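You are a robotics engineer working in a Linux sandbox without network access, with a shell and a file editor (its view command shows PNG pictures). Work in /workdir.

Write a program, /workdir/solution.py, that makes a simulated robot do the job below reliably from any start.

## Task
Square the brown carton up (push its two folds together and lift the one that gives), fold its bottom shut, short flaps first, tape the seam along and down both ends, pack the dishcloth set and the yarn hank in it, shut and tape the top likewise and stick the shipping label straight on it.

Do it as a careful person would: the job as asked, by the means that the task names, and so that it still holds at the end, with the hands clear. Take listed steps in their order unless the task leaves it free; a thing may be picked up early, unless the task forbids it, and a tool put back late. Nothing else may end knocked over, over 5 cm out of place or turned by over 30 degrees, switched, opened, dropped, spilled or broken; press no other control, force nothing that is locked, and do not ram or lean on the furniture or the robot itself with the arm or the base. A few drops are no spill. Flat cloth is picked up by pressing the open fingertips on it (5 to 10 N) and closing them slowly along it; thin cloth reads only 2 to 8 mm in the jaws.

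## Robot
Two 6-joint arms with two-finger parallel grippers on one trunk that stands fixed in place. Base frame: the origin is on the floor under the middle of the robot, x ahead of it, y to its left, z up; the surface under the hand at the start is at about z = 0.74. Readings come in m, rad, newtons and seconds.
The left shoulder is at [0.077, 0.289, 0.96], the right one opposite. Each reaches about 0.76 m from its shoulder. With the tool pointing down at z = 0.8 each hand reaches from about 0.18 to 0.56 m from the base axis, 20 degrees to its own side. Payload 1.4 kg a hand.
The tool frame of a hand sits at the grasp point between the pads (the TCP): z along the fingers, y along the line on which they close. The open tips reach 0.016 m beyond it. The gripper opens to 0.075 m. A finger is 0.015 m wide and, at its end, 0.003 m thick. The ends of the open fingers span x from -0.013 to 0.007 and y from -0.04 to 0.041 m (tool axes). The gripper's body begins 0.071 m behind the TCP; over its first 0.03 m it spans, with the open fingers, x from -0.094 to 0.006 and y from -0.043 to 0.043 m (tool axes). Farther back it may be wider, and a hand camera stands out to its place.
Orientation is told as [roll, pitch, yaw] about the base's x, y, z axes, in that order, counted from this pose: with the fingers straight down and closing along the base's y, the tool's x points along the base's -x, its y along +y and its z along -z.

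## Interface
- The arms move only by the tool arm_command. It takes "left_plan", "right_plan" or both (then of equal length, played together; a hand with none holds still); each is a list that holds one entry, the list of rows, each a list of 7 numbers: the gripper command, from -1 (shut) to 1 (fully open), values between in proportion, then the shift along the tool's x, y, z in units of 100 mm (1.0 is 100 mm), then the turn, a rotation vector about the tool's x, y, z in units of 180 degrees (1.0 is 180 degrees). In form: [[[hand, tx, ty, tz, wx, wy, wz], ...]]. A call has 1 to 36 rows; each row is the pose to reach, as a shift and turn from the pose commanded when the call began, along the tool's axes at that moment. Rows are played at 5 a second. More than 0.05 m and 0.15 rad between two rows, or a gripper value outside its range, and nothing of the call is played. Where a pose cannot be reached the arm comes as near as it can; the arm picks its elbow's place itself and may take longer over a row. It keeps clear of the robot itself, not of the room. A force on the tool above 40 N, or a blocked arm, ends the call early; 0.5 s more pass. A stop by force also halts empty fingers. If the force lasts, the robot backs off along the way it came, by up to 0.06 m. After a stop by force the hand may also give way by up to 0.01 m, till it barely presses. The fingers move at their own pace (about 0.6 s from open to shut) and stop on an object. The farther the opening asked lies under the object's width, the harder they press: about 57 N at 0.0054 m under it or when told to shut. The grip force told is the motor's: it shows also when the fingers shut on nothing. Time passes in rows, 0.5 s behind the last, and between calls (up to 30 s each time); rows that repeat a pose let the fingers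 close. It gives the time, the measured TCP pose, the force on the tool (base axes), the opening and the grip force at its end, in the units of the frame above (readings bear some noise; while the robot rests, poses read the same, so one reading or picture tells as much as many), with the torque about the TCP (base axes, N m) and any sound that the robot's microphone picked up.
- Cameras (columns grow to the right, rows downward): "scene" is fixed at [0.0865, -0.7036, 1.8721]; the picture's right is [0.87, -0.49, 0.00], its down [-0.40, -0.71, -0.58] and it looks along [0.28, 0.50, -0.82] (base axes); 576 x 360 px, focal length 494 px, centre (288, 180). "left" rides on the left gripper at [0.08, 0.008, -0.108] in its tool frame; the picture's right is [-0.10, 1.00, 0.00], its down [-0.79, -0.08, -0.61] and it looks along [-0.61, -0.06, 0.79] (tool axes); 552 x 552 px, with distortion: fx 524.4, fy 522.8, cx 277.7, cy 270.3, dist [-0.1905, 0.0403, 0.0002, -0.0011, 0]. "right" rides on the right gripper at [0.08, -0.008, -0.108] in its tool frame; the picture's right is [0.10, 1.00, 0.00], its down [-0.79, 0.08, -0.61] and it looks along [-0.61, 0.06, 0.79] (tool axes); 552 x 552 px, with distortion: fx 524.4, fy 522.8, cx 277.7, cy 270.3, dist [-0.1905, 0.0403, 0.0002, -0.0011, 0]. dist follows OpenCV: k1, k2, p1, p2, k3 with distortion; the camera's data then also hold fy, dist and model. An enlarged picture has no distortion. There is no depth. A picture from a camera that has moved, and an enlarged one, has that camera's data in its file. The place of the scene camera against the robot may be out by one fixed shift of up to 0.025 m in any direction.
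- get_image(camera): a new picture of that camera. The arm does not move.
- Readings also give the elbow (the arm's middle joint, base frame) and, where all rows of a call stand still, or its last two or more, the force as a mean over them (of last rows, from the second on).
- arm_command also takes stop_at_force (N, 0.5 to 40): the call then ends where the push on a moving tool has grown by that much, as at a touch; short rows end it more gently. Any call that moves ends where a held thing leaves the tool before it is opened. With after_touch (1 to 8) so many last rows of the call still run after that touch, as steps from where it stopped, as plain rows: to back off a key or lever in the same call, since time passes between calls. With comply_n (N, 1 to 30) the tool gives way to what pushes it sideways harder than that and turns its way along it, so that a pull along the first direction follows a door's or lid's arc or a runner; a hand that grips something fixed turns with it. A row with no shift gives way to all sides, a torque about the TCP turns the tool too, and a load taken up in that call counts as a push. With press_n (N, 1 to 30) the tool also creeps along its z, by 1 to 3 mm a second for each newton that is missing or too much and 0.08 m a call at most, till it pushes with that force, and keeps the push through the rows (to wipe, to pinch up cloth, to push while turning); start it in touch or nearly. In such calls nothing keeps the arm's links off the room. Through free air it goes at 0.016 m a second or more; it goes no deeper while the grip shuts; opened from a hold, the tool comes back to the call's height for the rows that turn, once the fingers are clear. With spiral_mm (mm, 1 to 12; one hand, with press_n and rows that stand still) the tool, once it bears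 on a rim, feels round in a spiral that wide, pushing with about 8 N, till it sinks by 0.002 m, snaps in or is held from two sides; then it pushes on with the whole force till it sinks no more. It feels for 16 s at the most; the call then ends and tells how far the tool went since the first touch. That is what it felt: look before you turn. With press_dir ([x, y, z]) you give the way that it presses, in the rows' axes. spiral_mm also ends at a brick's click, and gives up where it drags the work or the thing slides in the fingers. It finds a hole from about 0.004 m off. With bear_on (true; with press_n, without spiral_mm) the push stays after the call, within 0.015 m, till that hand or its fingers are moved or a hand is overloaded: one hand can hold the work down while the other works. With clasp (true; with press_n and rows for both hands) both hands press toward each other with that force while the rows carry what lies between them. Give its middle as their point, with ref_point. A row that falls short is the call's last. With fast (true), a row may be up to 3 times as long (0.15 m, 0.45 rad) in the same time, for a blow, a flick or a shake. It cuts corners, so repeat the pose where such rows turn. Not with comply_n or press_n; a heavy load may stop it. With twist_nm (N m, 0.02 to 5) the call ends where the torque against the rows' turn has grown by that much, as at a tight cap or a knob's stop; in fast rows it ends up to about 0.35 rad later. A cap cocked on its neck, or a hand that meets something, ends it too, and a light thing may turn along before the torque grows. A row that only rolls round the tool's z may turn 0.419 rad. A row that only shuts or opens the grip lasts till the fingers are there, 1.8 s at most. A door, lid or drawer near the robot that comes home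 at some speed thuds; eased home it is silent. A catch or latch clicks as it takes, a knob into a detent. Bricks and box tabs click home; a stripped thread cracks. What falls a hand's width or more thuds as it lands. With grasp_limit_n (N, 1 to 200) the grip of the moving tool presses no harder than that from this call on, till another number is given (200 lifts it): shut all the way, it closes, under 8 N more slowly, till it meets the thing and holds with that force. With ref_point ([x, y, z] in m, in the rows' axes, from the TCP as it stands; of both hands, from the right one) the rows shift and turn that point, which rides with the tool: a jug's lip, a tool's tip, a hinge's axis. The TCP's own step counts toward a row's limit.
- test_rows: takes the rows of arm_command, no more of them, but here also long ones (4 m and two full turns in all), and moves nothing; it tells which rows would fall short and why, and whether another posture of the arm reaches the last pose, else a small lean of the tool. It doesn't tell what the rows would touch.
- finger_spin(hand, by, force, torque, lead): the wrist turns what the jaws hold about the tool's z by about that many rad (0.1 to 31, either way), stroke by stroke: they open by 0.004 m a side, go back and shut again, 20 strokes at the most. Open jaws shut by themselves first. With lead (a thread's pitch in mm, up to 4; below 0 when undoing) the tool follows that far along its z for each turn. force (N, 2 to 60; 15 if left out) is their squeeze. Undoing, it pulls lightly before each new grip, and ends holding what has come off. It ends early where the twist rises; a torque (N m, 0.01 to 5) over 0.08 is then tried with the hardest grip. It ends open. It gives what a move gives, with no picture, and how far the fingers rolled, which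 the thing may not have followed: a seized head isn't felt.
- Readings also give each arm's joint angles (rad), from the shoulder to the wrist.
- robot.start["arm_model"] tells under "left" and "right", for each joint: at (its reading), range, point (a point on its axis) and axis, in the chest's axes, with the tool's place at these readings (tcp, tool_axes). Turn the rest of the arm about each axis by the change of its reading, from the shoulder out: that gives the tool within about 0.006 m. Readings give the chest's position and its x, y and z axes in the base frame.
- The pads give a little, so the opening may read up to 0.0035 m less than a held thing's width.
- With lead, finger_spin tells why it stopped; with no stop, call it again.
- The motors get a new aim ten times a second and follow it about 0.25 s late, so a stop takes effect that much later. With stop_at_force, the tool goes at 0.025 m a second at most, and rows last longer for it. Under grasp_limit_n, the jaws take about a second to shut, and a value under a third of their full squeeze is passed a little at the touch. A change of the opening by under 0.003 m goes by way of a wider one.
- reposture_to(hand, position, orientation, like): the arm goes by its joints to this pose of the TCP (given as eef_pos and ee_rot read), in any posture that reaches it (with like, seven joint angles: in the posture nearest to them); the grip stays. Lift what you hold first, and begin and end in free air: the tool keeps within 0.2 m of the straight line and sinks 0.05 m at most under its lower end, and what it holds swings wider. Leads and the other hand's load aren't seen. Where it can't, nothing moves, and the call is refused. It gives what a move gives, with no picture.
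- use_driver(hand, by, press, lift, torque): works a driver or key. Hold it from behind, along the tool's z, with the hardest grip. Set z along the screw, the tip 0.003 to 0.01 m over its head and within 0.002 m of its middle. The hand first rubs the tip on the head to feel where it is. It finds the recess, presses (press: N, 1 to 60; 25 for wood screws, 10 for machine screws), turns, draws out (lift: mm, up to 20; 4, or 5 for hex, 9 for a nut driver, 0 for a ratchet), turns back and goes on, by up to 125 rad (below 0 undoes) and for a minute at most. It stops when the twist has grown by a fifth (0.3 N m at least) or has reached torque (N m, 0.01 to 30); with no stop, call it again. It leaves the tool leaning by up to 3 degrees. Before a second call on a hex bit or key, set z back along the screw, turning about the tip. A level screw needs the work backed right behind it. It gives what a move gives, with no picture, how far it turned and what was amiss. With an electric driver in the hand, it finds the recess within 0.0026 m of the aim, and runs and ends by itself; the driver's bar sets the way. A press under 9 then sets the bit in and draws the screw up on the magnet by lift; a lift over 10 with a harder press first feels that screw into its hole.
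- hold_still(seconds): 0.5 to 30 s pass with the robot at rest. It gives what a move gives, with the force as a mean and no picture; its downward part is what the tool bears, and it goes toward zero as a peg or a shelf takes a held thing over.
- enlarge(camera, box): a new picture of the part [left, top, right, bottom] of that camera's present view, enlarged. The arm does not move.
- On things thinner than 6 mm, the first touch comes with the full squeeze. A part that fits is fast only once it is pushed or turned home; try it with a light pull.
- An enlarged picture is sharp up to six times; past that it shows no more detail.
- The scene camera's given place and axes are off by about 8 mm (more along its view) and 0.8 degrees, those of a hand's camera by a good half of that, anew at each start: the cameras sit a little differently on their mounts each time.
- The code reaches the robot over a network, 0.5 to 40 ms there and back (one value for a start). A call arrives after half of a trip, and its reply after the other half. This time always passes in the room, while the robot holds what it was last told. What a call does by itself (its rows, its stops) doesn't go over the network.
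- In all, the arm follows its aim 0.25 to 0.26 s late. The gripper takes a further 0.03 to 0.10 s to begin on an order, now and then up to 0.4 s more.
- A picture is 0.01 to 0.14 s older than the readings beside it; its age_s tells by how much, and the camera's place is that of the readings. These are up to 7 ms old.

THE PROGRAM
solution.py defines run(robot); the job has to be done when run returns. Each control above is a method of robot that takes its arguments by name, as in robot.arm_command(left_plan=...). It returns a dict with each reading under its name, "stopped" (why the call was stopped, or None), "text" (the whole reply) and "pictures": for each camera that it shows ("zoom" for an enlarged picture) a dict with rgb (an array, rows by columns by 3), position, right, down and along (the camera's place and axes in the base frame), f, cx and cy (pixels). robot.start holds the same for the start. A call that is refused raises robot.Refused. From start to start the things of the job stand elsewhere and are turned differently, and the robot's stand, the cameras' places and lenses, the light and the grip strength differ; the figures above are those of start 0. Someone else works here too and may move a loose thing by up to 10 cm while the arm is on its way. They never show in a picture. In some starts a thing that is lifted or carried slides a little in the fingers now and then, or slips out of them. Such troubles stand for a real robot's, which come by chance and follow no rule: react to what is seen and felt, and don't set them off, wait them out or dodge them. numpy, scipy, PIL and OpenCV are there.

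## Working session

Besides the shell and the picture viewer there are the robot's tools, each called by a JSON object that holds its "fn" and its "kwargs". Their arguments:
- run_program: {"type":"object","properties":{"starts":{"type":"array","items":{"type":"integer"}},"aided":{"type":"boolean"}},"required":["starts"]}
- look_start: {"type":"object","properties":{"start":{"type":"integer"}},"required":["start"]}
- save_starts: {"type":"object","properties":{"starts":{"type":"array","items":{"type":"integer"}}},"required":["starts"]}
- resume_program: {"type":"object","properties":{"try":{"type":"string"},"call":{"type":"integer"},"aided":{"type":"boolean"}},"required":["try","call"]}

Start 0 reads:
t: 0.0
left_eef_pos: [0.3147, 0.1084, 0.991]
left_ee_rot: [-0.012, -0.002, -0.005]
left_force: [1.6, 0.4, 1.0]
left_moment: [-0.03, -0.02, -0.01]
left_gripper_width: 0.0749
left_grip_force: 0.1
left_joint angles: [0.567, 0.314, 0.0, 1.415, 1.403, 1.56, 0.56]
left_elbow: [0.1459, 0.2451, 1.2111]
right_eef_pos: [0.3497, -0.1829, 0.9562]
right_ee_rot: [0.009, -0.001, 0.002]
right_force: [0.3, 0.4, -0.7]
right_moment: [-0.03, 0.0, 0.0]
right_gripper_width: 0.0749
right_grip_force: 0.1
right_joint angles: [0.333, 0.312, 0.0, 1.557, 1.269, 1.562, 0.332]
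right_elbow: [0.155, -0.2669, 1.211]
chest position: [0.0001, -0.0001, 0.9601]
chest axes: [[1.0, 0.0, 0.0], [0.0, 1.0, 0.0], [0.0, 0.0, 1.0]]
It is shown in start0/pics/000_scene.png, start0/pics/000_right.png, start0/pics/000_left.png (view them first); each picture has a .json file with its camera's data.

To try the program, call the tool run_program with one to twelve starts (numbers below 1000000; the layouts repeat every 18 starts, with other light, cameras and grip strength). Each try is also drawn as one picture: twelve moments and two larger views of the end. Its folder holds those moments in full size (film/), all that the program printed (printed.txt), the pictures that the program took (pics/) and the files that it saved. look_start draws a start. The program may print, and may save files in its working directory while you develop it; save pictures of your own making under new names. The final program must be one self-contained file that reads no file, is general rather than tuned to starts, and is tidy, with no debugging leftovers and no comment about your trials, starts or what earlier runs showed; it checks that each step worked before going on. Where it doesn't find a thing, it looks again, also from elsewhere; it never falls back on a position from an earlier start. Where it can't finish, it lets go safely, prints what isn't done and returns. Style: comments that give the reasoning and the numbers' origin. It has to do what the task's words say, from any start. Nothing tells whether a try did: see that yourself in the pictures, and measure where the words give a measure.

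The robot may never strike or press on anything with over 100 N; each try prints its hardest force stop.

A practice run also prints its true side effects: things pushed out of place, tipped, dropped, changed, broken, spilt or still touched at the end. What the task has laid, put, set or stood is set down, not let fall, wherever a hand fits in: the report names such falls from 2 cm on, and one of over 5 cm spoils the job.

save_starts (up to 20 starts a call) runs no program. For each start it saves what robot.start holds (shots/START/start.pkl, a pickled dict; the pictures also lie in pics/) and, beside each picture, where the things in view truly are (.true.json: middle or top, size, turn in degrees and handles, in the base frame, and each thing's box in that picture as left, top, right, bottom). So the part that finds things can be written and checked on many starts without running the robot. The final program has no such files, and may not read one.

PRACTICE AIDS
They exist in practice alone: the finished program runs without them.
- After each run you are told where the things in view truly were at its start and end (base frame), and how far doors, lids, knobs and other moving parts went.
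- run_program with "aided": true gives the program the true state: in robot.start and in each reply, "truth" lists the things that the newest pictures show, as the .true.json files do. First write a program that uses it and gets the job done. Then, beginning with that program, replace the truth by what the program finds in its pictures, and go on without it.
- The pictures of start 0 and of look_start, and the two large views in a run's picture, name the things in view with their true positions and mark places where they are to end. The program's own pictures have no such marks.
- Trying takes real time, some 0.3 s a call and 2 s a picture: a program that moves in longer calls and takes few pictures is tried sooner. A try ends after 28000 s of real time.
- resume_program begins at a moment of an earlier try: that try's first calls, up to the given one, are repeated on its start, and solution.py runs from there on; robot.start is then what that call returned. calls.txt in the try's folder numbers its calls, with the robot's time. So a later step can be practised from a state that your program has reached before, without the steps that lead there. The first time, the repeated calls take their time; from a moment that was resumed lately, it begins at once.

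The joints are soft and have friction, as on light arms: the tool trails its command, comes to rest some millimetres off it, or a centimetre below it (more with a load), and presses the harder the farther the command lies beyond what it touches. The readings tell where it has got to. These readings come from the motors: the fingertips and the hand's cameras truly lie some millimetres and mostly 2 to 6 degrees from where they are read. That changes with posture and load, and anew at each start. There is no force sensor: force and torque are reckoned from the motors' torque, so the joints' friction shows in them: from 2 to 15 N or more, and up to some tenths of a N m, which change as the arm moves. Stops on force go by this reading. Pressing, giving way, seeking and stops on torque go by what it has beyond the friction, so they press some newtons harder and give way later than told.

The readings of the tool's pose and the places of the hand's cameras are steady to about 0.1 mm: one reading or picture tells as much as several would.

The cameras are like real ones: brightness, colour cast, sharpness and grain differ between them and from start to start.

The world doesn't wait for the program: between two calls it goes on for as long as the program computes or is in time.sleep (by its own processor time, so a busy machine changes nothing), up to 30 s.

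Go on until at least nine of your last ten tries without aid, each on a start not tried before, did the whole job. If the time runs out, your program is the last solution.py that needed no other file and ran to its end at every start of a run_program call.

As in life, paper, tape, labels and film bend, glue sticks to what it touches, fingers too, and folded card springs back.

```bash
cd /workdir; ls -laR . | head -50; cat start0/pics/*.json; nproc; free -g
```

```text
.:
total 16
drwxr-xr-x  4 agent agent 4096 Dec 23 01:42 .
drwxr-xr-x 22 root  root  4096 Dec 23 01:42 ..
drwxr-xr-x  2 agent agent 4096 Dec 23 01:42 pics
drwxr-xr-x  3 agent agent 4096 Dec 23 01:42 start0

./pics:
total 8
drwxr-xr-x 2 agent agent 4096 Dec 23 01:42 .
drwxr-xr-x 4 agent agent 4096 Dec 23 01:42 ..

./start0:
total 12
drwxr-xr-x 3 agent agent 4096 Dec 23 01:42 .
drwxr-xr-x 4 agent agent 4096 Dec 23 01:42 ..
drwxr-xr-x 2 agent agent 4096 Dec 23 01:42 pics

./start0/pics:
total 1056
drwxr-xr-x 2 agent agent   4096 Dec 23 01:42 .
drwxr-xr-x 3 agent agent   4096 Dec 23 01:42 ..
-rw-r--r-- 1 agent agent    275 Jan  1  1970 000_left.json
-rw-r--r-- 1 agent agent 374593 Jan  1  1970 000_left.png
-rw-r--r-- 1 agent agent    276 Jan  1  1970 000_right.json
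-rw-r--r-- 1 agent agent 339461 Jan  1  1970 000_right.png
-rw-r--r-- 1 agent agent    199 Jan  1  1970 000_scene.json
-rw-r--r-- 1 agent agent 343169 Jan  1  1970 000_scene.png
{"position": [0.2351, 0.1172, 1.0983], "right": [0.1034, 0.9946, -0.0126], "down": [0.7857, -0.074, 0.6143], "along": [0.61, -0.0734, -0.789], "f": 524.4, "cx": 277.7, "cy": 270.3, "fy": 522.8, "dist": [-0.1905, 0.0403, 0.0002, -0.0011, 0], "model": "radial", "age_s": 0.032}{"position": [0.2705, -0.192, 1.0645], "right": [-0.0991, 0.9951, 0.0085], "down": [0.7865, 0.073, 0.6133], "along": [0.6096, 0.0675, -0.7898], "f": 524.4, "cx": 277.7, "cy": 270.3, "fy": 522.8, "dist": [-0.1905, 0.0403, 0.0002, -0.0011, 0], "model": "radial", "age_s": 0.041}{"position": [0.0865, -0.7036, 1.8721], "right": [0.8712, -0.4909, 0.0], "down": [-0.4006, -0.7111, -0.5778], "along": [0.2836, 0.5034, -0.8162], "f": 494.5, "cx": 288.0, "cy": 180.0, "age_s": 0.086}2
               total        used        free      shared  buff/cache   available
Mem:               3           0           3           0           0           3
Swap:              0           0           0
```

View /workdir/start0/pics/000_scene.png

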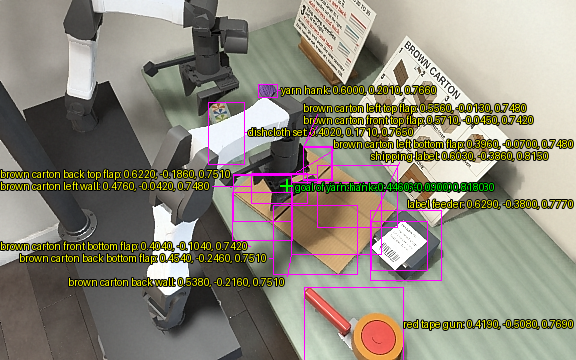

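View /workdir/start0/pics/000_right.png

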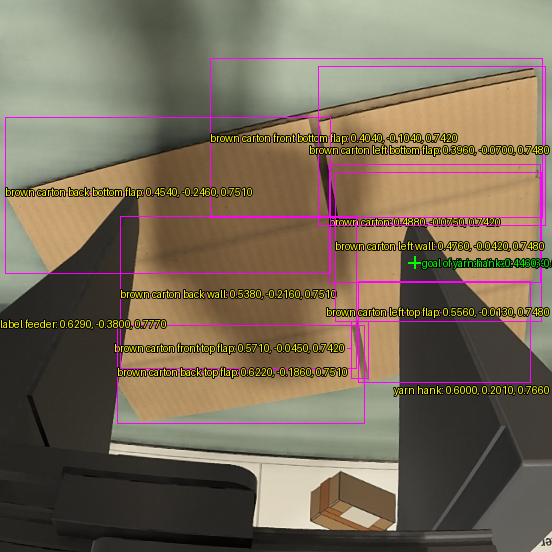

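View /workdir/start0/pics/000_left.png

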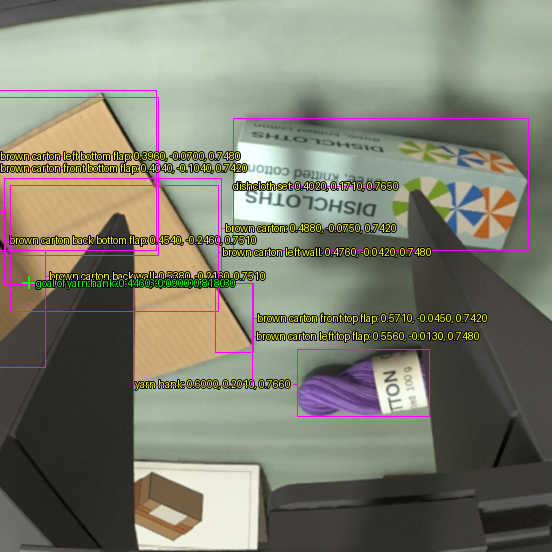

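{"fn": "save_starts", "kwargs": {"starts": [0,1,2,3,4,5,6,7,8,9,10,11,12,13,14,15,16,17]}}

```text
shots/0: start.pkl, pics/000_scene.true.json, pics/000_right.true.json, pics/000_left.true.json
shots/1: start.pkl, pics/000_scene.true.json, pics/000_right.true.json, pics/000_left.true.json
shots/2: start.pkl, pics/000_scene.true.json, pics/000_right.true.json, pics/000_left.true.json
shots/3: start.pkl, pics/000_scene.true.json, pics/000_right.true.json, pics/000_left.true.json
shots/4: start.pkl, pics/000_scene.true.json, pics/000_right.true.json, pics/000_left.true.json
shots/5: start.pkl, pics/000_scene.true.json, pics/000_right.true.json, pics/000_left.true.json
shots/6: start.pkl, pics/000_scene.true.json, pics/000_right.true.json, pics/000_left.true.json
shots/7: start.pkl, pics/000_scene.true.json, pics/000_right.true.json, pics/000_left.true.json
shots/8: start.pkl, pics/000_scene.true.json, pics/000_right.true.json, pics/000_left.true.json
shots/9: start.pkl, pics/000_scene.true.json, pics/000_right.true.json, pics/000_left.true.json
shots/10: start.pkl, pics/000_scene.true.json, pics/000_right.true.json, pics/000_left.true.json
shots/11: start.pkl, pics/000_scene.true.json, pics/000_right.true.json, pics/000_left.true.json
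shots/12: start.pkl, pics/000_scene.true.json, pics/000_right.true.json, pics/000_left.true.json
shots/13: start.pkl, pics/000_scene.true.json, pics/000_right.true.json, pics/000_left.true.json
shots/14: start.pkl, pics/000_scene.true.json, pics/000_right.true.json, pics/000_left.true.json
shots/15: start.pkl, pics/000_scene.true.json, pics/000_right.true.json, pics/000_left.true.json
shots/16: start.pkl, pics/000_scene.true.json, pics/000_right.true.json, pics/000_left.true.json
shots/17: start.pkl, pics/000_scene.true.json, pics/000_right.true.json, pics/000_left.true.json
```

```bash
cd /workdir; ls shots/0/pics; cat shots/0/pics/000_scene.true.json; python3 -c "
import pickle
d=pickle.load(open('shots/0/start.pkl','rb'))
for k,v in d.items():
    if k!='pictures': print(k,v)
print({k:list(v.keys()) for k,v in d['pictures'].items()})
"; python3 --version; pip list 2>/dev/null
```

```text
000_left.json
000_left.png
000_left.true.json
000_right.json
000_right.png
000_right.true.json
000_scene.json
000_scene.png
000_scene.true.json
{"time_s": 0.0, "things": [{"name": "brown carton", "centre": [0.488, -0.075, 0.742], "size": [0.22, 0.101, 0.004], "yaw": -70.0, "tilt": 0, "foot_top_z": [0.74, 0.743]}, {"name": "dishcloth set", "centre": [0.402, 0.171, 0.765], "size": [0.19, 0.055, 0.05], "yaw": -100.0, "tilt": 0, "foot_top_z": [0.74, 0.79], "box": [208, 102, 244, 164]}, {"name": "brown carton inside", "top": [0.446, -0.09, 0.818], "size": [0.208, 0.138], "yaw": -70.0}, {"name": "yarn hank", "centre": [0.6, 0.201, 0.766], "size": [0.188, 0.052, 0.052], "yaw": -78.0, "tilt": 0, "foot_top_z": [0.74, 0.792], "box": [258, 84, 277, 97]}, {"name": "shipping label", "centre": [0.603, -0.386, 0.815], "size": [0.076, 0.114, 0.0], "yaw": -78.0, "tilt": 0, "foot_top_z": [0.814, 0.816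], "box": [371, 221, 427, 270]}, {"name": "brown carton front bottom flap", "centre": [0.404, -0.104, 0.742], "handles": [[0.364, -0.081, 0.742]], "moves": "turns", "axis": [-0.34, 0.94, 0.0], "pivot": [0.44, -0.092, 0.742], "now": 0.0, "shut_open": [90.0, 0.0], "box": [232, 192, 292, 240]}, {"name": "brown carton back bottom flap", "centre": [0.454, -0.246, 0.751], "handles": [[0.438, -0.289, 0.751]], "moves": "turns", "axis": [0.34, -0.94, 0.0], "pivot": [0.49, -0.233, 0.751], "now": 0.0, "shut_open": [90.0, 0.0], "box": [273, 205, 357, 274]}, {"name": "brown carton left bottom flap", "centre": [0.396, -0.07, 0.748], "handles": [[0.376, -0.103, 0.749]], "moves": "turns", "axis": [0.34, -0.94, 0.03], "pivot": [0.432, -0.057, 0.748], "now": 0.0, "shut_open": [90.0, 0.0], "box": [233, 175, 291, 221]}, {"name": "brown carton back wall", "centre": [0.538, -0.216, 0.751], "moves": "turns", "axis": [-0.94, -0.34, 0.0], "pivot": [0.575, -0.319, 0.749], "now": 178.0, "shut_open": [90.0, 0.0], "box": [291, 182, 381, 254]}, {"name": "brown carton left wall", "centre": [0.476, -0.042, 0.748], "moves": "turns", "axis": [-0.94, -0.34, 0.0], "pivot": [0.501, -0.112, 0.749], "now": 2.0, "shut_open": [90.0, 0.0], "box": [251, 173, 307, 203]}, {"name": "brown carton front top flap", "centre": [0.571, -0.045, 0.742], "handles": [[0.599, -0.035, 0.742]], "moves": "turns", "axis": [0.34, -0.94, 0.0], "pivot": [0.535, -0.058, 0.742], "now": 0.0, "shut_open": [90.0, 0.0], "box": [303, 146, 332, 180]}, {"name": "brown carton left top flap", "centre": [0.556, -0.013, 0.748], "handles": [[0.584, -0.003, 0.748]], "moves": "turns", "axis": [-0.34, 0.94, -0.03], "pivot": [0.52, -0.026, 0.748], "now": 0.0, "shut_open": [90.0, 0.0], "box": [303, 147, 331, 179]}, {"name": "brown carton back top flap",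 "centre": [0.622, -0.186, 0.751], "handles": [[0.65, -0.176, 0.751]], "moves": "turns", "axis": [-0.34, 0.94, 0.0], "pivot": [0.586, -0.199, 0.751], "now": 0.0, "shut_open": [90.0, 0.0], "box": [317, 165, 397, 227]}, {"name": "label feeder", "centre": [0.629, -0.38, 0.777], "size": [0.12, 0.118, 0.075], "yaw": -78.0, "tilt": 0, "foot_top_z": [0.74, 0.815], "box": [370, 210, 441, 280]}, {"name": "red tape gun", "centre": [0.419, -0.508, 0.769], "size": [0.307, 0.125, 0.058], "yaw": -74.0, "tilt": 0, "foot_top_z": [0.74, 0.798], "handles": [[0.376, -0.423, 0.769]], "box": [304, 287, 403, 360]}]}stopped None
text t: 0.0
left_eef_pos: [0.3147, 0.1084, 0.991]
left_ee_rot: [-0.012, -0.002, -0.005]
left_force: [1.6, 0.4, 1.0]
left_moment: [-0.03, -0.02, -0.01]
left_gripper_width: 0.0749
left_grip_force: 0.1
left_joint angles: [0.567, 0.314, 0.0, 1.415, 1.403, 1.56, 0.56]
left_elbow: [0.1459, 0.2451, 1.2111]
right_eef_pos: [0.3497, -0.1829, 0.9562]
right_ee_rot: [0.009, -0.001, 0.002]
right_force: [0.3, 0.4, -0.7]
right_moment: [-0.03, 0.0, 0.0]
right_gripper_width: 0.0749
right_grip_force: 0.1
right_joint angles: [0.333, 0.312, 0.0, 1.557, 1.269, 1.562, 0.332]
right_elbow: [0.155, -0.2669, 1.211]
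chest position: [0.0001, -0.0001, 0.9601]
chest axes: [[1.0, 0.0, 0.0], [0.0, 1.0, 0.0], [0.0, 0.0, 1.0]]
t 0.0
left_eef_pos [0.3147, 0.1084, 0.991]
left_ee_rot [-0.012, -0.002, -0.005]
left_force [1.6, 0.4, 1.0]
left_moment [-0.03, -0.02, -0.01]
left_gripper_width 0.0749
left_grip_force 0.1
left_joint angles [0.567, 0.314, 0.0, 1.415, 1.403, 1.56, 0.56]
left_elbow [0.1459, 0.2451, 1.2111]
right_eef_pos [0.3497, -0.1829, 0.9562]
right_ee_rot [0.009, -0.001, 0.002]
right_force [0.3, 0.4, -0.7]
right_moment [-0.03, 0.0, 0.0]
right_gripper_width 0.0749
right_grip_force 0.1
right_joint angles [0.333, 0.312, 0.0, 1.557, 1.269, 1.562, 0.332]
right_elbow [0.155, -0.2669, 1.211]
chest position [0.0001, -0.0001, 0.9601]
chest axes [[1.0, 0.0, 0.0], [0.0, 1.0, 0.0], [0.0, 0.0, 1.0]]
arm_model {'left': {'at': [0.56653, 0.31486, 0.0, 1.41511, 1.40359, 1.56085, 0.56112], 'range': [[-2.58309, 3.01942], [-1.53589, 2.05949], [0.0, 0.0], [0.03491, 3.05433], [-1.53589, 1.53589], [0.03491, 3.10669], [-2.05949, 2.05949]], 'point': [[0.06, 0.3, -0.0409], [0.0769, 0.2892, 0.0], [0.0769, 0.2892, 0.0], [0.1458, 0.2454, 0.251], [0.358, 0.1105, 0.2715], [0.3918, 0.089, 0.1978], [0.3585, 0.1097, 0.1622]], 'axis': [[0.0, 0.0, -1.0], [0.5367, 0.8438, 0.0], [0.0, 0.0, 0.0], [0.5367, 0.8438, 0.0], [0.5367, 0.8438, 0.0], [0.8438, -0.5367, 0.0081], [-0.0015, 0.0128, 0.9999]], 'slides': [False, False, False, False, False, False, False], 'tcp': [0.3147, 0.1083, 0.0311], 'tool_axes': [[-1.0, 0.0055, -0.0015], [0.0055, 0.9999, -0.0128], [0.0015, -0.0128, -0.9999]]}, 'right': {'at': [0.33388, 0.31189, 0.0, 1.55666, 1.26955, 1.56277, 0.33179], 'range': [[-2.58309, 3.01942], [-1.53589, 2.05949], [0.0, 0.0], [0.03491, 3.05433], [-1.53589, 1.53589], [0.03491, 3.10669], [-2.05949, 2.05949]], 'point': [[0.06, -0.3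, -0.0409], [0.0789, -0.2934, 0.0], [0.0789, -0.2934, 0.0], [0.1554, -0.2669, 0.2513], [0.3933, -0.1843, 0.2367], [0.4309, -0.1713, 0.1629], [0.3936, -0.184, 0.1274]], 'axis': [[0.0, 0.0, 1.0], [-0.3278, 0.9448, 0.0], [0.0, 0.0, 0.0], [-0.3278, 0.9448, 0.0], [-0.3278, 0.9448, 0.0], [-0.9448, -0.3278, -0.0035], [0.0007, 0.0086, -1.0]], 'slides': [False, False, False, False, False, False, False], 'tcp': [0.3497, -0.1829, -0.0036], 'tool_axes': [[-1.0, -0.0021, -0.0007], [-0.0021, 1.0, 0.0086], [0.0007, 0.0086, -1.0]]}}
{'scene': ['position', 'right', 'down', 'along', 'f', 'cx', 'cy', 'age_s', 'rgb'], 'right': ['position', 'right', 'down', 'along', 'f', 'cx', 'cy', 'fy', 'dist', 'model', 'age_s', 'rgb'], 'left': ['position', 'right', 'down', 'along', 'f', 'cx', 'cy', 'fy', 'dist', 'model', 'age_s', 'rgb']}
Python 3.13.15
```

```bash
cd /workdir; mkdir -p v; python3 -c "
import cv2,numpy as np
for k in range(2):
    ims=[cv2.imread(f'shots/{i}/pics/000_scene.png') for i in range(9*k,9*k+9)]
    cv2.imwrite(f'v/m{k}.png',np.vstack([np.hstack(ims[3*r:3*r+3]) for r in range(3)]))
"
```

```text
(no output)
```

View /workdir/v/m0.png

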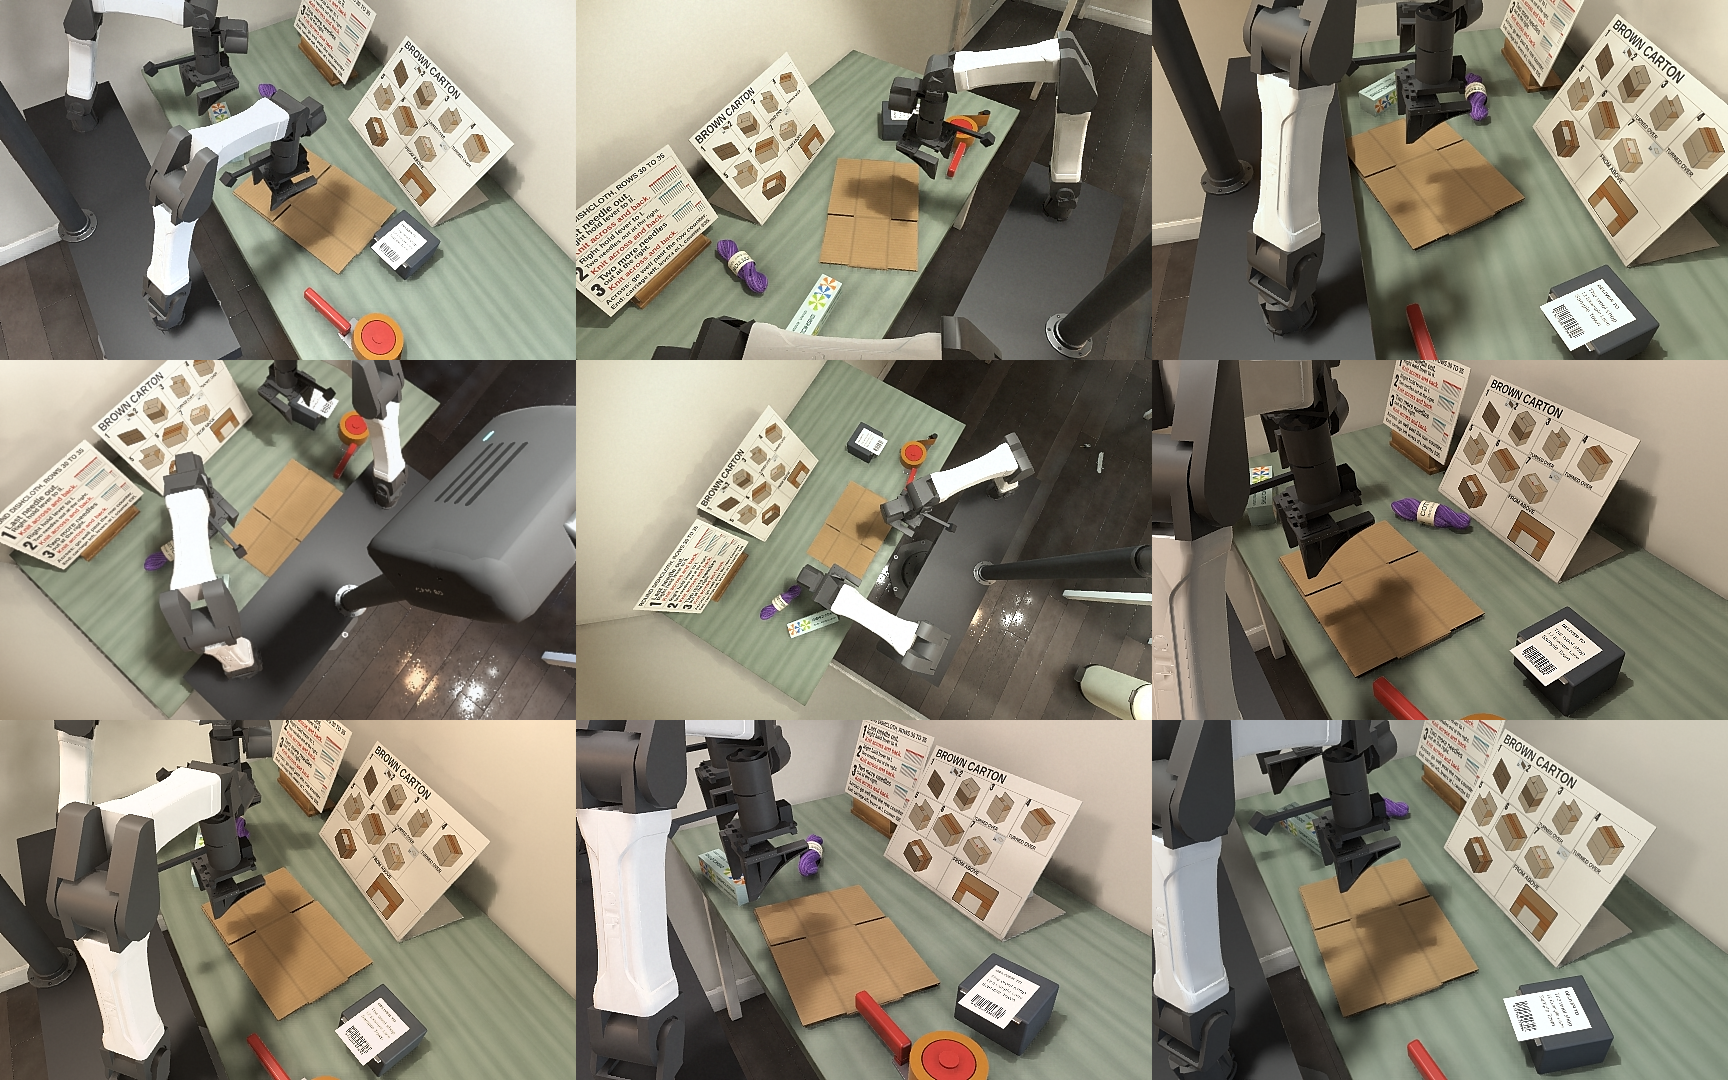

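View /workdir/v/m1.png

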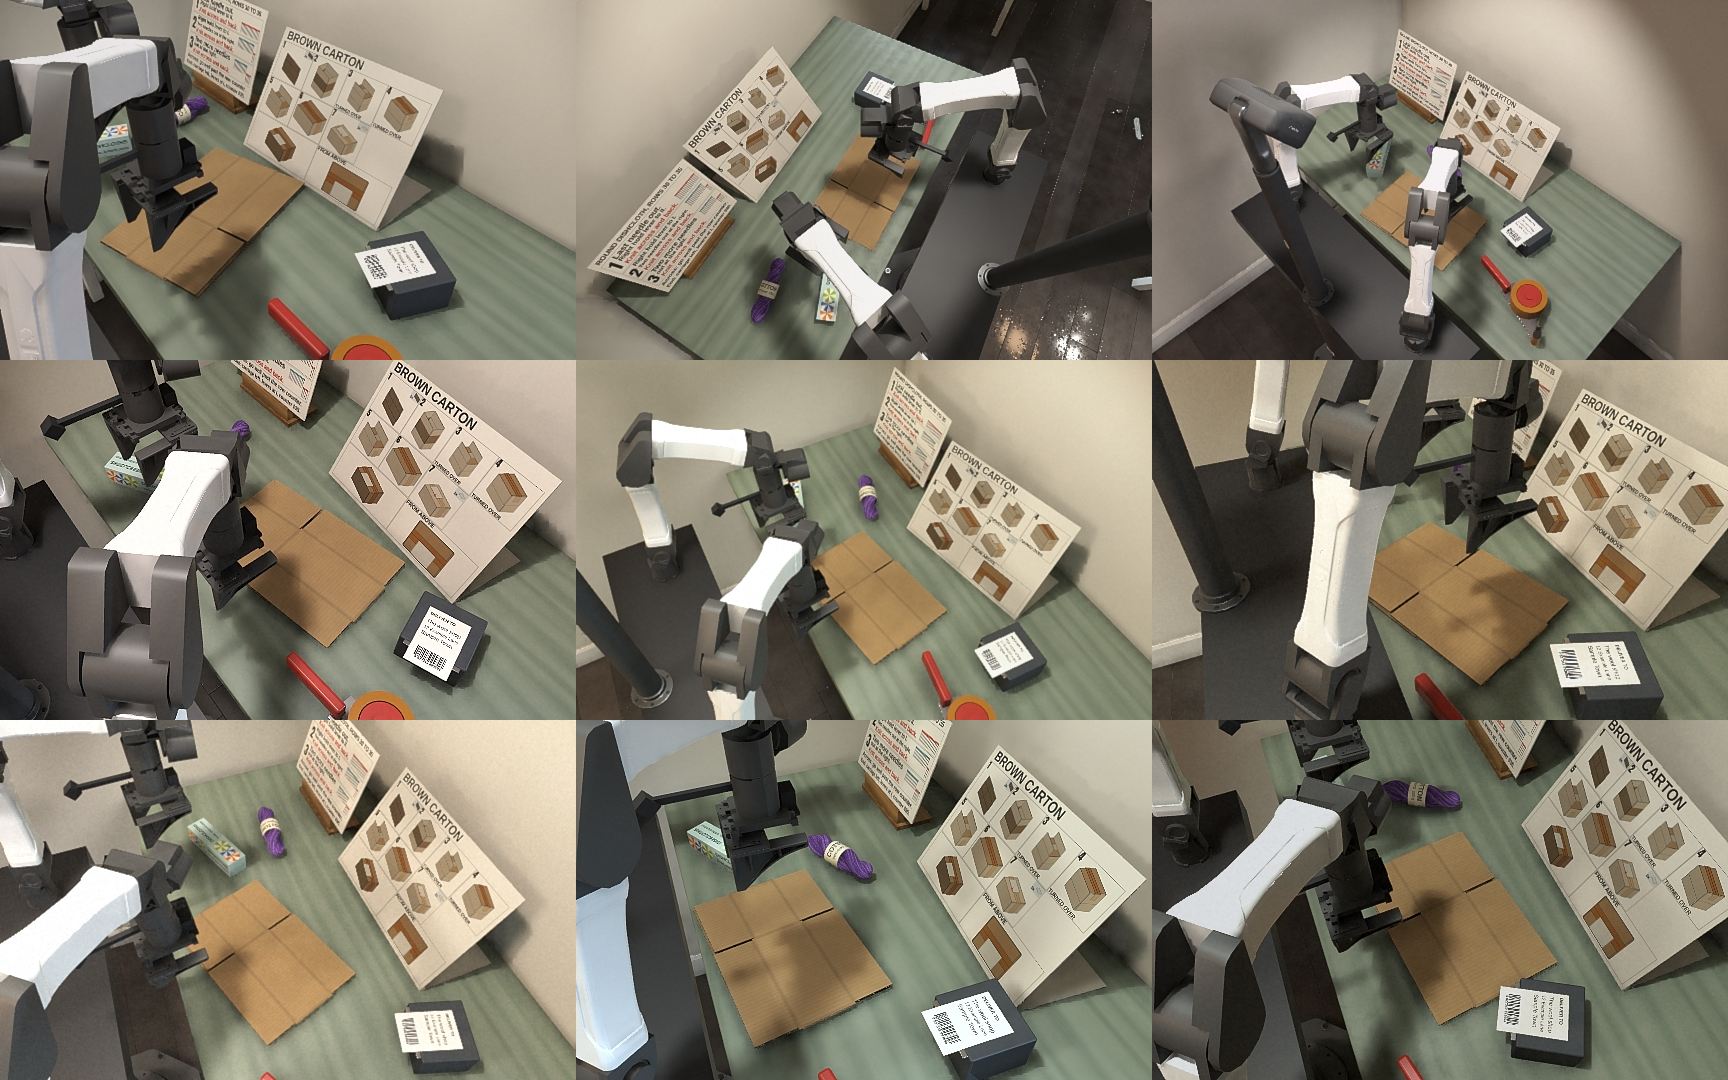

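```bash
cd /workdir; python3 -c "
import json,glob,pickle
for nm in ['brown carton','brown carton inside','brown carton back wall','brown carton left wall','dishcloth set','yarn hank','shipping label','label feeder','red tape gun']:
    print(nm)
    for i in range(18):
        T={}
        for f in glob.glob(f'shots/{i}/pics/*.true.json'):
            for t in json.load(open(f))['things']: T[t['name']]=t
        t=T.get(nm)
        if t: print(' ',i,*[t[k] for k in ('centre','top','size','yaw','handles','now','pivot') if k in t])
S=set()
for f in glob.glob(f'shots/*/pics/*.true.json'):
    for t in json.load(open(f))['things']: S.add(t['name'])
print(S)
for i in range(18):
    d=pickle.load(open(f'shots/{i}/start.pkl','rb'))
    s=d['pictures']['scene']
    print(i,d['chest position'],d['arm_model']['left']['point'][0],d['arm_model']['right']['point'][0],s['position'],s['f'],s['rgb'].shape,d['pictures']['left']['f'],d['pictures']['left']['rgb'].shape)
"; python3 -c "import mujoco"; python3 -c "import numpy,scipy,cv2;print(numpy.__version__,scipy.__version__,cv2.__version__)"; python3 -c "import matplotlib"
```

```text
brown carton
  0 [0.488, -0.075, 0.742] [0.22, 0.101, 0.004] -70.0
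  1 [0.451, -0.059, 0.742] [0.22, 0.101, 0.004] -63.0
  2 [0.295, 0.138, 0.742] [0.22, 0.101, 0.004] -72.0
  3 [0.244, -0.016, 0.742] [0.22, 0.101, 0.004] -86.0
  4 [0.463, 0.165, 0.742] [0.22, 0.101, 0.004] -90.0
  5 [0.413, 0.165, 0.742] [0.22, 0.101, 0.004] -90.0
  6 [0.408, 0.019, 0.742] [0.22, 0.101, 0.004] -84.0
  7 [0.452, 0.047, 0.742] [0.22, 0.101, 0.004] -98.0
  8 [0.404, 0.012, 0.742] [0.22, 0.101, 0.004] -95.0
  9 [0.397, 0.096, 0.742] [0.22, 0.101, 0.004] 17.0
  10 [0.413, -0.035, 0.742] [0.22, 0.101, 0.004] -90.0
  11 [0.389, 0.113, 0.742] [0.22, 0.101, 0.004] -83.0
  12 [0.493, 0.097, 0.742] [0.22, 0.101, 0.004] -81.0
  13 [0.51, 0.138, 0.742] [0.22, 0.101, 0.004] -80.0
  14 [0.31, 0.038, 0.742] [0.22, 0.101, 0.004] -66.0
  15 [0.454, 0.128, 0.742] [0.22, 0.101, 0.004] -72.0
  16 [0.321, 0.073, 0.742] [0.22, 0.101, 0.004] -84.0
  17 [0.478, 0.118, 0.742] [0.22, 0.101, 0.004] -83.0
brown carton inside
  0 [0.446, -0.09, 0.818] [0.208, 0.138] -70.0
  1 [0.411, -0.079, 0.818] [0.208, 0.138] -63.0
  2 [0.253, 0.124, 0.818] [0.208, 0.138] -72.0
  3 [0.2, -0.019, 0.818] [0.208, 0.138] -86.0
  4 [0.418, 0.165, 0.818] [0.208, 0.138] -90.0
  5 [0.368, 0.165, 0.818] [0.208, 0.138] -90.0
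  6 [0.364, 0.014, 0.818] [0.208, 0.138] -84.0
  7 [0.408, 0.053, 0.819] [0.208, 0.138] -98.0
  8 [0.359, 0.015, 0.818] [0.208, 0.138] -95.0
  9 [0.411, 0.054, 0.818] [0.208, 0.138] 17.0
  10 [0.368, -0.035, 0.818] [0.208, 0.138] -90.0
  11 [0.344, 0.108, 0.818] [0.208, 0.138] -83.0
  12 [0.449, 0.089, 0.818] [0.208, 0.138] -81.0
  13 [0.466, 0.13, 0.818] [0.208, 0.138] -80.0
  14 [0.269, 0.02, 0.818] [0.208, 0.138] -66.0
  15 [0.412, 0.114, 0.818] [0.208, 0.138] -72.0
  16 [0.277, 0.069, 0.818] [0.208, 0.138] -84.0
  17 [0.433, 0.113, 0.818] [0.208, 0.138] -83.0
brown carton back wall
  0 [0.538, -0.216, 0.751] 178.0 [0.575, -0.319, 0.749]
  1 [0.52, -0.192, 0.751] 178.0 [0.57, -0.29, 0.749]
  2 [0.341, -0.005, 0.751] 178.0 [0.375, -0.11, 0.749]
  3 [0.254, -0.166, 0.751] 178.0 [0.26, -0.275, 0.749]
  4 [0.463, 0.015, 0.751] 178.0 [0.463, -0.095, 0.749]
  5 [0.413, 0.015, 0.751] 178.0 [0.413, -0.095, 0.749]
  6 [0.424, -0.13, 0.751] 178.0 [0.436, -0.239, 0.749]
  7 [0.431, -0.101, 0.751] 178.0 [0.415, -0.21, 0.748]
  8 [0.39, -0.138, 0.751] 178.0 [0.381, -0.247, 0.749]
  9 [0.541, 0.141, 0.751] 178.0 [0.646, 0.173, 0.749]
  10 [0.413, -0.185, 0.751] 178.0 [0.413, -0.295, 0.749]
  11 [0.407, -0.036, 0.751] 178.0 [0.42, -0.145, 0.749]
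  12 [0.518, -0.051, 0.751] 178.0 [0.536, -0.16, 0.749]
  13 [0.536, -0.009, 0.751] 178.0 [0.555, -0.118, 0.749]
  14 [0.371, -0.099, 0.751] 178.0 [0.415, -0.2, 0.749]
  15 [0.501, -0.014, 0.751] 178.0 [0.536, -0.119, 0.749]
  16 [0.337, -0.076, 0.751] 178.0 [0.348, -0.185, 0.749]
  17 [0.495, -0.031, 0.751] 178.0 [0.507, -0.14, 0.749]
brown carton left wall
  0 [0.476, -0.042, 0.748] 2.0 [0.501, -0.112, 0.749]
  1 [0.434, -0.028, 0.748] 2.0 [0.469, -0.094, 0.749]
  2 [0.284, 0.171, 0.748] 2.0 [0.307, 0.1, 0.749]
  3 [0.242, 0.019, 0.748] 2.0 [0.247, -0.056, 0.749]
  4 [0.463, 0.2, 0.748] 2.0 [0.463, 0.125, 0.749]
  5 [0.413, 0.2, 0.748] 2.0 [0.413, 0.125, 0.749]
  6 [0.405, 0.054, 0.748] 2.0 [0.413, -0.021, 0.749]
  7 [0.457, 0.082, 0.749] 2.0 [0.447, 0.008, 0.749]
  8 [0.407, 0.046, 0.748] 2.0 [0.4, -0.028, 0.749]
  9 [0.364, 0.086, 0.748] 2.0 [0.436, 0.108, 0.749]
  10 [0.413, 0.0, 0.748] 2.0 [0.413, -0.075, 0.749]
  11 [0.384, 0.148, 0.748] 2.0 [0.394, 0.073, 0.749]
  12 [0.487, 0.131, 0.748] 2.0 [0.5, 0.057, 0.749]
  13 [0.504, 0.173, 0.748] 2.0 [0.517, 0.099, 0.749]
  14 [0.296, 0.07, 0.748] 2.0 [0.326, 0.001, 0.749]
  15 [0.443, 0.161, 0.748] 2.0 [0.467, 0.09, 0.749]
  16 [0.317, 0.108, 0.748] 2.0 [0.325, 0.034, 0.749]
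  17 [0.474, 0.153, 0.748] 2.0 [0.482, 0.078, 0.749]
dishcloth set
  0 [0.402, 0.171, 0.765] [0.19, 0.055, 0.05] -100.0
  1 [0.436, 0.224, 0.765] [0.19, 0.055, 0.05] 95.0
  2 [0.302, 0.361, 0.765] [0.19, 0.055, 0.05] -144.0
  3 [0.229, 0.252, 0.765] [0.19, 0.055, 0.05] -49.0
  4 [0.412, 0.483, 0.765] [0.19, 0.055, 0.05] -130.0
  5 [0.332, 0.506, 0.765] [0.19, 0.055, 0.05] -108.0
  6 [0.344, 0.26, 0.765] [0.19, 0.055, 0.05] -115.0
  7 [0.335, 0.306, 0.765] [0.19, 0.055, 0.05] 99.0
  8 [0.371, 0.301, 0.765] [0.19, 0.055, 0.05] 106.0
  9 [0.369, 0.485, 0.765] [0.19, 0.055, 0.05] 158.0
  10 [0.346, 0.227, 0.765] [0.19, 0.055, 0.05] -68.0
  11 [0.468, 0.358, 0.765] [0.19, 0.055, 0.05] 38.0
  12 [0.361, 0.397, 0.765] [0.19, 0.055, 0.05] 120.0
  13 [0.47, 0.448, 0.765] [0.19, 0.055, 0.05] -109.0
  14 [0.256, 0.36, 0.765] [0.19, 0.055, 0.05] -56.0
  15 [0.473, 0.404, 0.765] [0.19, 0.055, 0.05] 110.0
  16 [0.284, 0.302, 0.765] [0.19, 0.055, 0.05] 119.0
  17 [0.352, 0.443, 0.765] [0.19, 0.055, 0.05] 96.0
yarn hank
  0 [0.6, 0.201, 0.766] [0.188, 0.052, 0.052] -78.0
  1 [0.662, 0.212, 0.766] [0.188, 0.052, 0.052] 168.0
  2 [0.493, 0.282, 0.766] [0.188, 0.052, 0.052] -100.0
  3 [0.458, 0.224, 0.766] [0.188, 0.052, 0.052] -104.0
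  4 [0.565, 0.487, 0.766] [0.188, 0.052, 0.052] -111.0
  5 [0.62, 0.214, 0.766] [0.188, 0.052, 0.052] 124.0
  6 [0.472, 0.362, 0.766] [0.188, 0.052, 0.052] -97.0
  7 [0.547, 0.298, 0.766] [0.188, 0.052, 0.052] -123.0
  8 [0.545, 0.319, 0.766] [0.188, 0.052, 0.052] 142.0
  9 [0.605, 0.467, 0.766] [0.188, 0.052, 0.052] -172.0
  10 [0.506, 0.326, 0.766] [0.188, 0.052, 0.052] -78.0
  11 [0.617, 0.159, 0.766] [0.188, 0.052, 0.052] -98.0
  12 [0.565, 0.36, 0.766] [0.188, 0.052, 0.052] 33.0
  13 [0.689, 0.369, 0.766] [0.188, 0.052, 0.052] -112.0
  14 [0.504, 0.258, 0.766] [0.188, 0.052, 0.052] 77.0
  15 [0.633, 0.409, 0.766] [0.188, 0.052, 0.052] -98.0
  16 [0.512, 0.186, 0.766] [0.188, 0.052, 0.052] 114.0
  17 [0.535, 0.359, 0.766] [0.188, 0.052, 0.052] -34.0
shipping label
  0 [0.603, -0.386, 0.815] [0.076, 0.114, 0.0] -78.0
  1 [0.571, -0.477, 0.815] [0.076, 0.114, 0.0] -57.0
  2 [0.472, -0.368, 0.815] [0.076, 0.114, 0.0] -78.0
  3 [0.435, -0.453, 0.815] [0.076, 0.114, 0.0] -80.0
  4 [0.588, -0.26, 0.815] [0.076, 0.114, 0.0] -90.0
  5 [0.538, -0.26, 0.815] [0.076, 0.114, 0.0] -90.0
  6 [0.444, -0.37, 0.815] [0.076, 0.114, 0.0] -82.0
  7 [0.554, -0.345, 0.815] [0.076, 0.114, 0.0] -73.0
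  8 [0.522, -0.42, 0.815] [0.076, 0.114, 0.0] -108.0
  9 [0.601, -0.263, 0.815] [0.076, 0.114, 0.0] -115.0
  10 [0.538, -0.46, 0.815] [0.076, 0.114, 0.0] -90.0
  11 [0.558, -0.256, 0.815] [0.076, 0.114, 0.0] -98.0
  12 [0.544, -0.306, 0.815] [0.076, 0.114, 0.0] -71.0
  13 [0.699, -0.285, 0.815] [0.076, 0.114, 0.0] -94.0
  14 [0.448, -0.315, 0.815] [0.076, 0.114, 0.0] -110.0
  15 [0.706, -0.264, 0.815] [0.076, 0.114, 0.0] -108.0
  16 [0.522, -0.317, 0.815] [0.076, 0.114, 0.0] -94.0
  17 [0.527, -0.208, 0.815] [0.076, 0.114, 0.0] -121.0
label feeder
  0 [0.629, -0.38, 0.777] [0.12, 0.118, 0.075] -78.0
  1 [0.592, -0.463, 0.777] [0.12, 0.118, 0.075] -57.0
  3 [0.46, -0.448, 0.777] [0.12, 0.118, 0.075] -80.0
  6 [0.47, -0.367, 0.777] [0.12, 0.118, 0.075] -82.0
  11 [0.584, -0.259, 0.777] [0.12, 0.118, 0.075] -98.0
  12 [0.569, -0.298, 0.777] [0.12, 0.118, 0.075] -71.0
  14 [0.473, -0.324, 0.777] [0.12, 0.118, 0.075] -110.0
  17 [0.55, -0.222, 0.777] [0.12, 0.118, 0.075] -121.0
red tape gun
  0 [0.419, -0.508, 0.769] [0.307, 0.125, 0.058] -74.0 [[0.376, -0.423, 0.769]]
  1 [0.391, -0.496, 0.769] [0.307, 0.125, 0.058] -82.0 [[0.361, -0.405, 0.769]]
  3 [0.275, -0.448, 0.769] [0.307, 0.125, 0.058] -79.0 [[0.24, -0.359, 0.769]]
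  4 [0.397, -0.284, 0.769] [0.307, 0.125, 0.058] -80.0 [[0.364, -0.195, 0.769]]
  6 [0.29, -0.41, 0.769] [0.307, 0.125, 0.058] -79.0 [[0.256, -0.322, 0.769]]
  9 [0.427, -0.321, 0.769] [0.307, 0.125, 0.058] -90.0 [[0.41, -0.228, 0.769]]
  10 [0.347, -0.484, 0.769] [0.307, 0.125, 0.058] -80.0 [[0.314, -0.395, 0.769]]
  11 [0.403, -0.376, 0.769] [0.307, 0.125, 0.058] -101.0 [[0.403, -0.281, 0.769]]
  12 [0.367, -0.307, 0.769] [0.307, 0.125, 0.058] -87.0 [[0.345, -0.214, 0.769]]
  17 [0.354, -0.331, 0.769] [0.307, 0.125, 0.058] -77.0 [[0.316, -0.244, 0.769]]
{'brown carton back bottom flap', 'brown carton front bottom flap', 'yarn hank', 'brown carton right wall', 'brown carton back top flap', 'brown carton left bottom flap', 'red tape gun', 'label feeder', 'shipping label', 'brown carton', 'brown carton left top flap', 'dishcloth set', 'brown carton back wall', 'brown carton front top flap', 'brown carton right top flap', 'brown carton left wall', 'carton leaflet', 'brown carton right bottom flap', 'brown carton inside'}
0 [0.0001, -0.0001, 0.9601] [0.06, 0.3, -0.0409] [0.06, -0.3, -0.0409] [ 0.0865 -0.7036  1.8721] 494.5 (360, 576, 3) 524.4 (552, 552, 3)
1 [-0.0, -0.0001, 0.9599] [0.06, 0.3, -0.0409] [0.06, -0.3, -0.0409] [0.141  0.4455 1.6579] 399.8 (360, 576, 3) 524.4 (552, 552, 3)
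2 [-0.0001, -0.0, 0.9599] [0.06, 0.3, -0.0409] [0.06, -0.3, -0.0409] [ 0.1699 -0.7104  1.4607] 487.7 (360, 576, 3) 524.4 (552, 552, 3)
3 [0.0001, -0.0001, 0.9601] [0.06, 0.3, -0.0409] [0.06, -0.3, -0.0409] [0.0705 0.1638 1.763 ] 326.5 (360, 576, 3) 524.4 (552, 552, 3)
4 [0.0, 0.0, 0.9599] [0.06, 0.3, -0.0409] [0.06, -0.3, -0.0409] [0.3238 0.2699 1.8034] 257.9 (360, 576, 3) 524.4 (552, 552, 3)
5 [0.0001, 0.0002, 0.96] [0.06, 0.3, -0.0409] [0.06, -0.3, -0.0409] [ 0.1201 -0.5904  1.3851] 494.5 (360, 576, 3) 524.4 (552, 552, 3)
6 [0.0, -0.0, 0.9601] [0.06, 0.3, -0.0409] [0.06, -0.3, -0.0409] [ 0.1876 -0.5651  1.5477] 410.1 (360, 576, 3) 524.4 (552, 552, 3)
7 [-0.0001, 0.0001, 0.9601] [0.06, 0.3, -0.0409] [0.06, -0.3, -0.0409] [ 0.0968 -0.6921  1.3673] 494.5 (360, 576, 3) 524.4 (552, 552, 3)
8 [-0.0001, 0.0001, 0.9599] [0.06, 0.3, -0.0409] [0.06, -0.3, -0.0409] [ 0.1554 -0.7324  1.4682] 494.5 (360, 576, 3) 524.4 (552, 552, 3)
9 [-0.0, 0.0002, 0.9601] [0.06, 0.3, -0.0409] [0.06, -0.3, -0.0409] [ 0.0868 -0.5728  1.4594] 494.5 (360, 576, 3) 524.4 (552, 552, 3)
10 [-0.0, 0.0, 0.9599] [0.06, 0.3, -0.0409] [0.06, -0.3, -0.0409] [0.24   0.2735 1.7745] 316.0 (360, 576, 3) 524.4 (552, 552, 3)
11 [-0.0002, 0.0, 0.9601] [0.06, 0.3, -0.0409] [0.06, -0.3, -0.0409] [-0.2662 -0.6987  2.1753] 494.5 (360, 576, 3) 524.4 (552, 552, 3)
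12 [-0.0001, 0.0, 0.96] [0.06, 0.3, -0.0409] [0.06, -0.3, -0.0409] [ 0.1233 -0.4438  1.603 ] 494.5 (360, 576, 3) 524.4 (552, 552, 3)
13 [0.0001, 0.0001, 0.9602] [0.06, 0.3, -0.0409] [0.06, -0.3, -0.0409] [ 0.1686 -0.6123  1.9096] 494.5 (360, 576, 3) 524.4 (552, 552, 3)
14 [0.0, 0.0001, 0.96] [0.06, 0.3, -0.0409] [0.06, -0.3, -0.0409] [ 0.0565 -0.6414  1.427 ] 494.5 (360, 576, 3) 524.4 (552, 552, 3)
15 [-0.0001, 0.0, 0.9599] [0.06, 0.3, -0.0409] [0.06, -0.3, -0.0409] [ 0.319  -0.458   1.6623] 444.3 (360, 576, 3) 524.4 (552, 552, 3)
16 [-0.0, -0.0, 0.9598] [0.06, 0.3, -0.0409] [0.06, -0.3, -0.0409] [ 0.2056 -0.6378  1.474 ] 494.5 (360, 576, 3) 524.4 (552, 552, 3)
17 [-0.0001, -0.0, 0.9601] [0.06, 0.3, -0.0409] [0.06, -0.3, -0.0409] [ 0.3002 -0.3812  1.6136] 494.5 (360, 576, 3) 524.4 (552, 552, 3)
2.3.5 1.16.1 4.12.0Traceback (most recent call last):
  File "<string>", line 1, in <module>
    import matplotlib
ModuleNotFoundError: No module named 'matplotlib'
```

```bash
cd /workdir; python3 -c "import mujoco; print(mujoco.__version__)"; cat > solution.py <<'E'
def run(robot):
    print(robot.start.get('truth'))
    for box in ([300,15,490,225],[320,35,410,115],[385,50,480,140],[300,90,420,170],[335,140,430,220],[350,235,455,345],[120,150,340,325],[110,60,240,225]):
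        r=robot.enlarge(camera='scene',box=box)
        print(r['text'])
    print([a for a in dir(robot) if not a.startswith('_')])
E
```

```text
3.10.0
```

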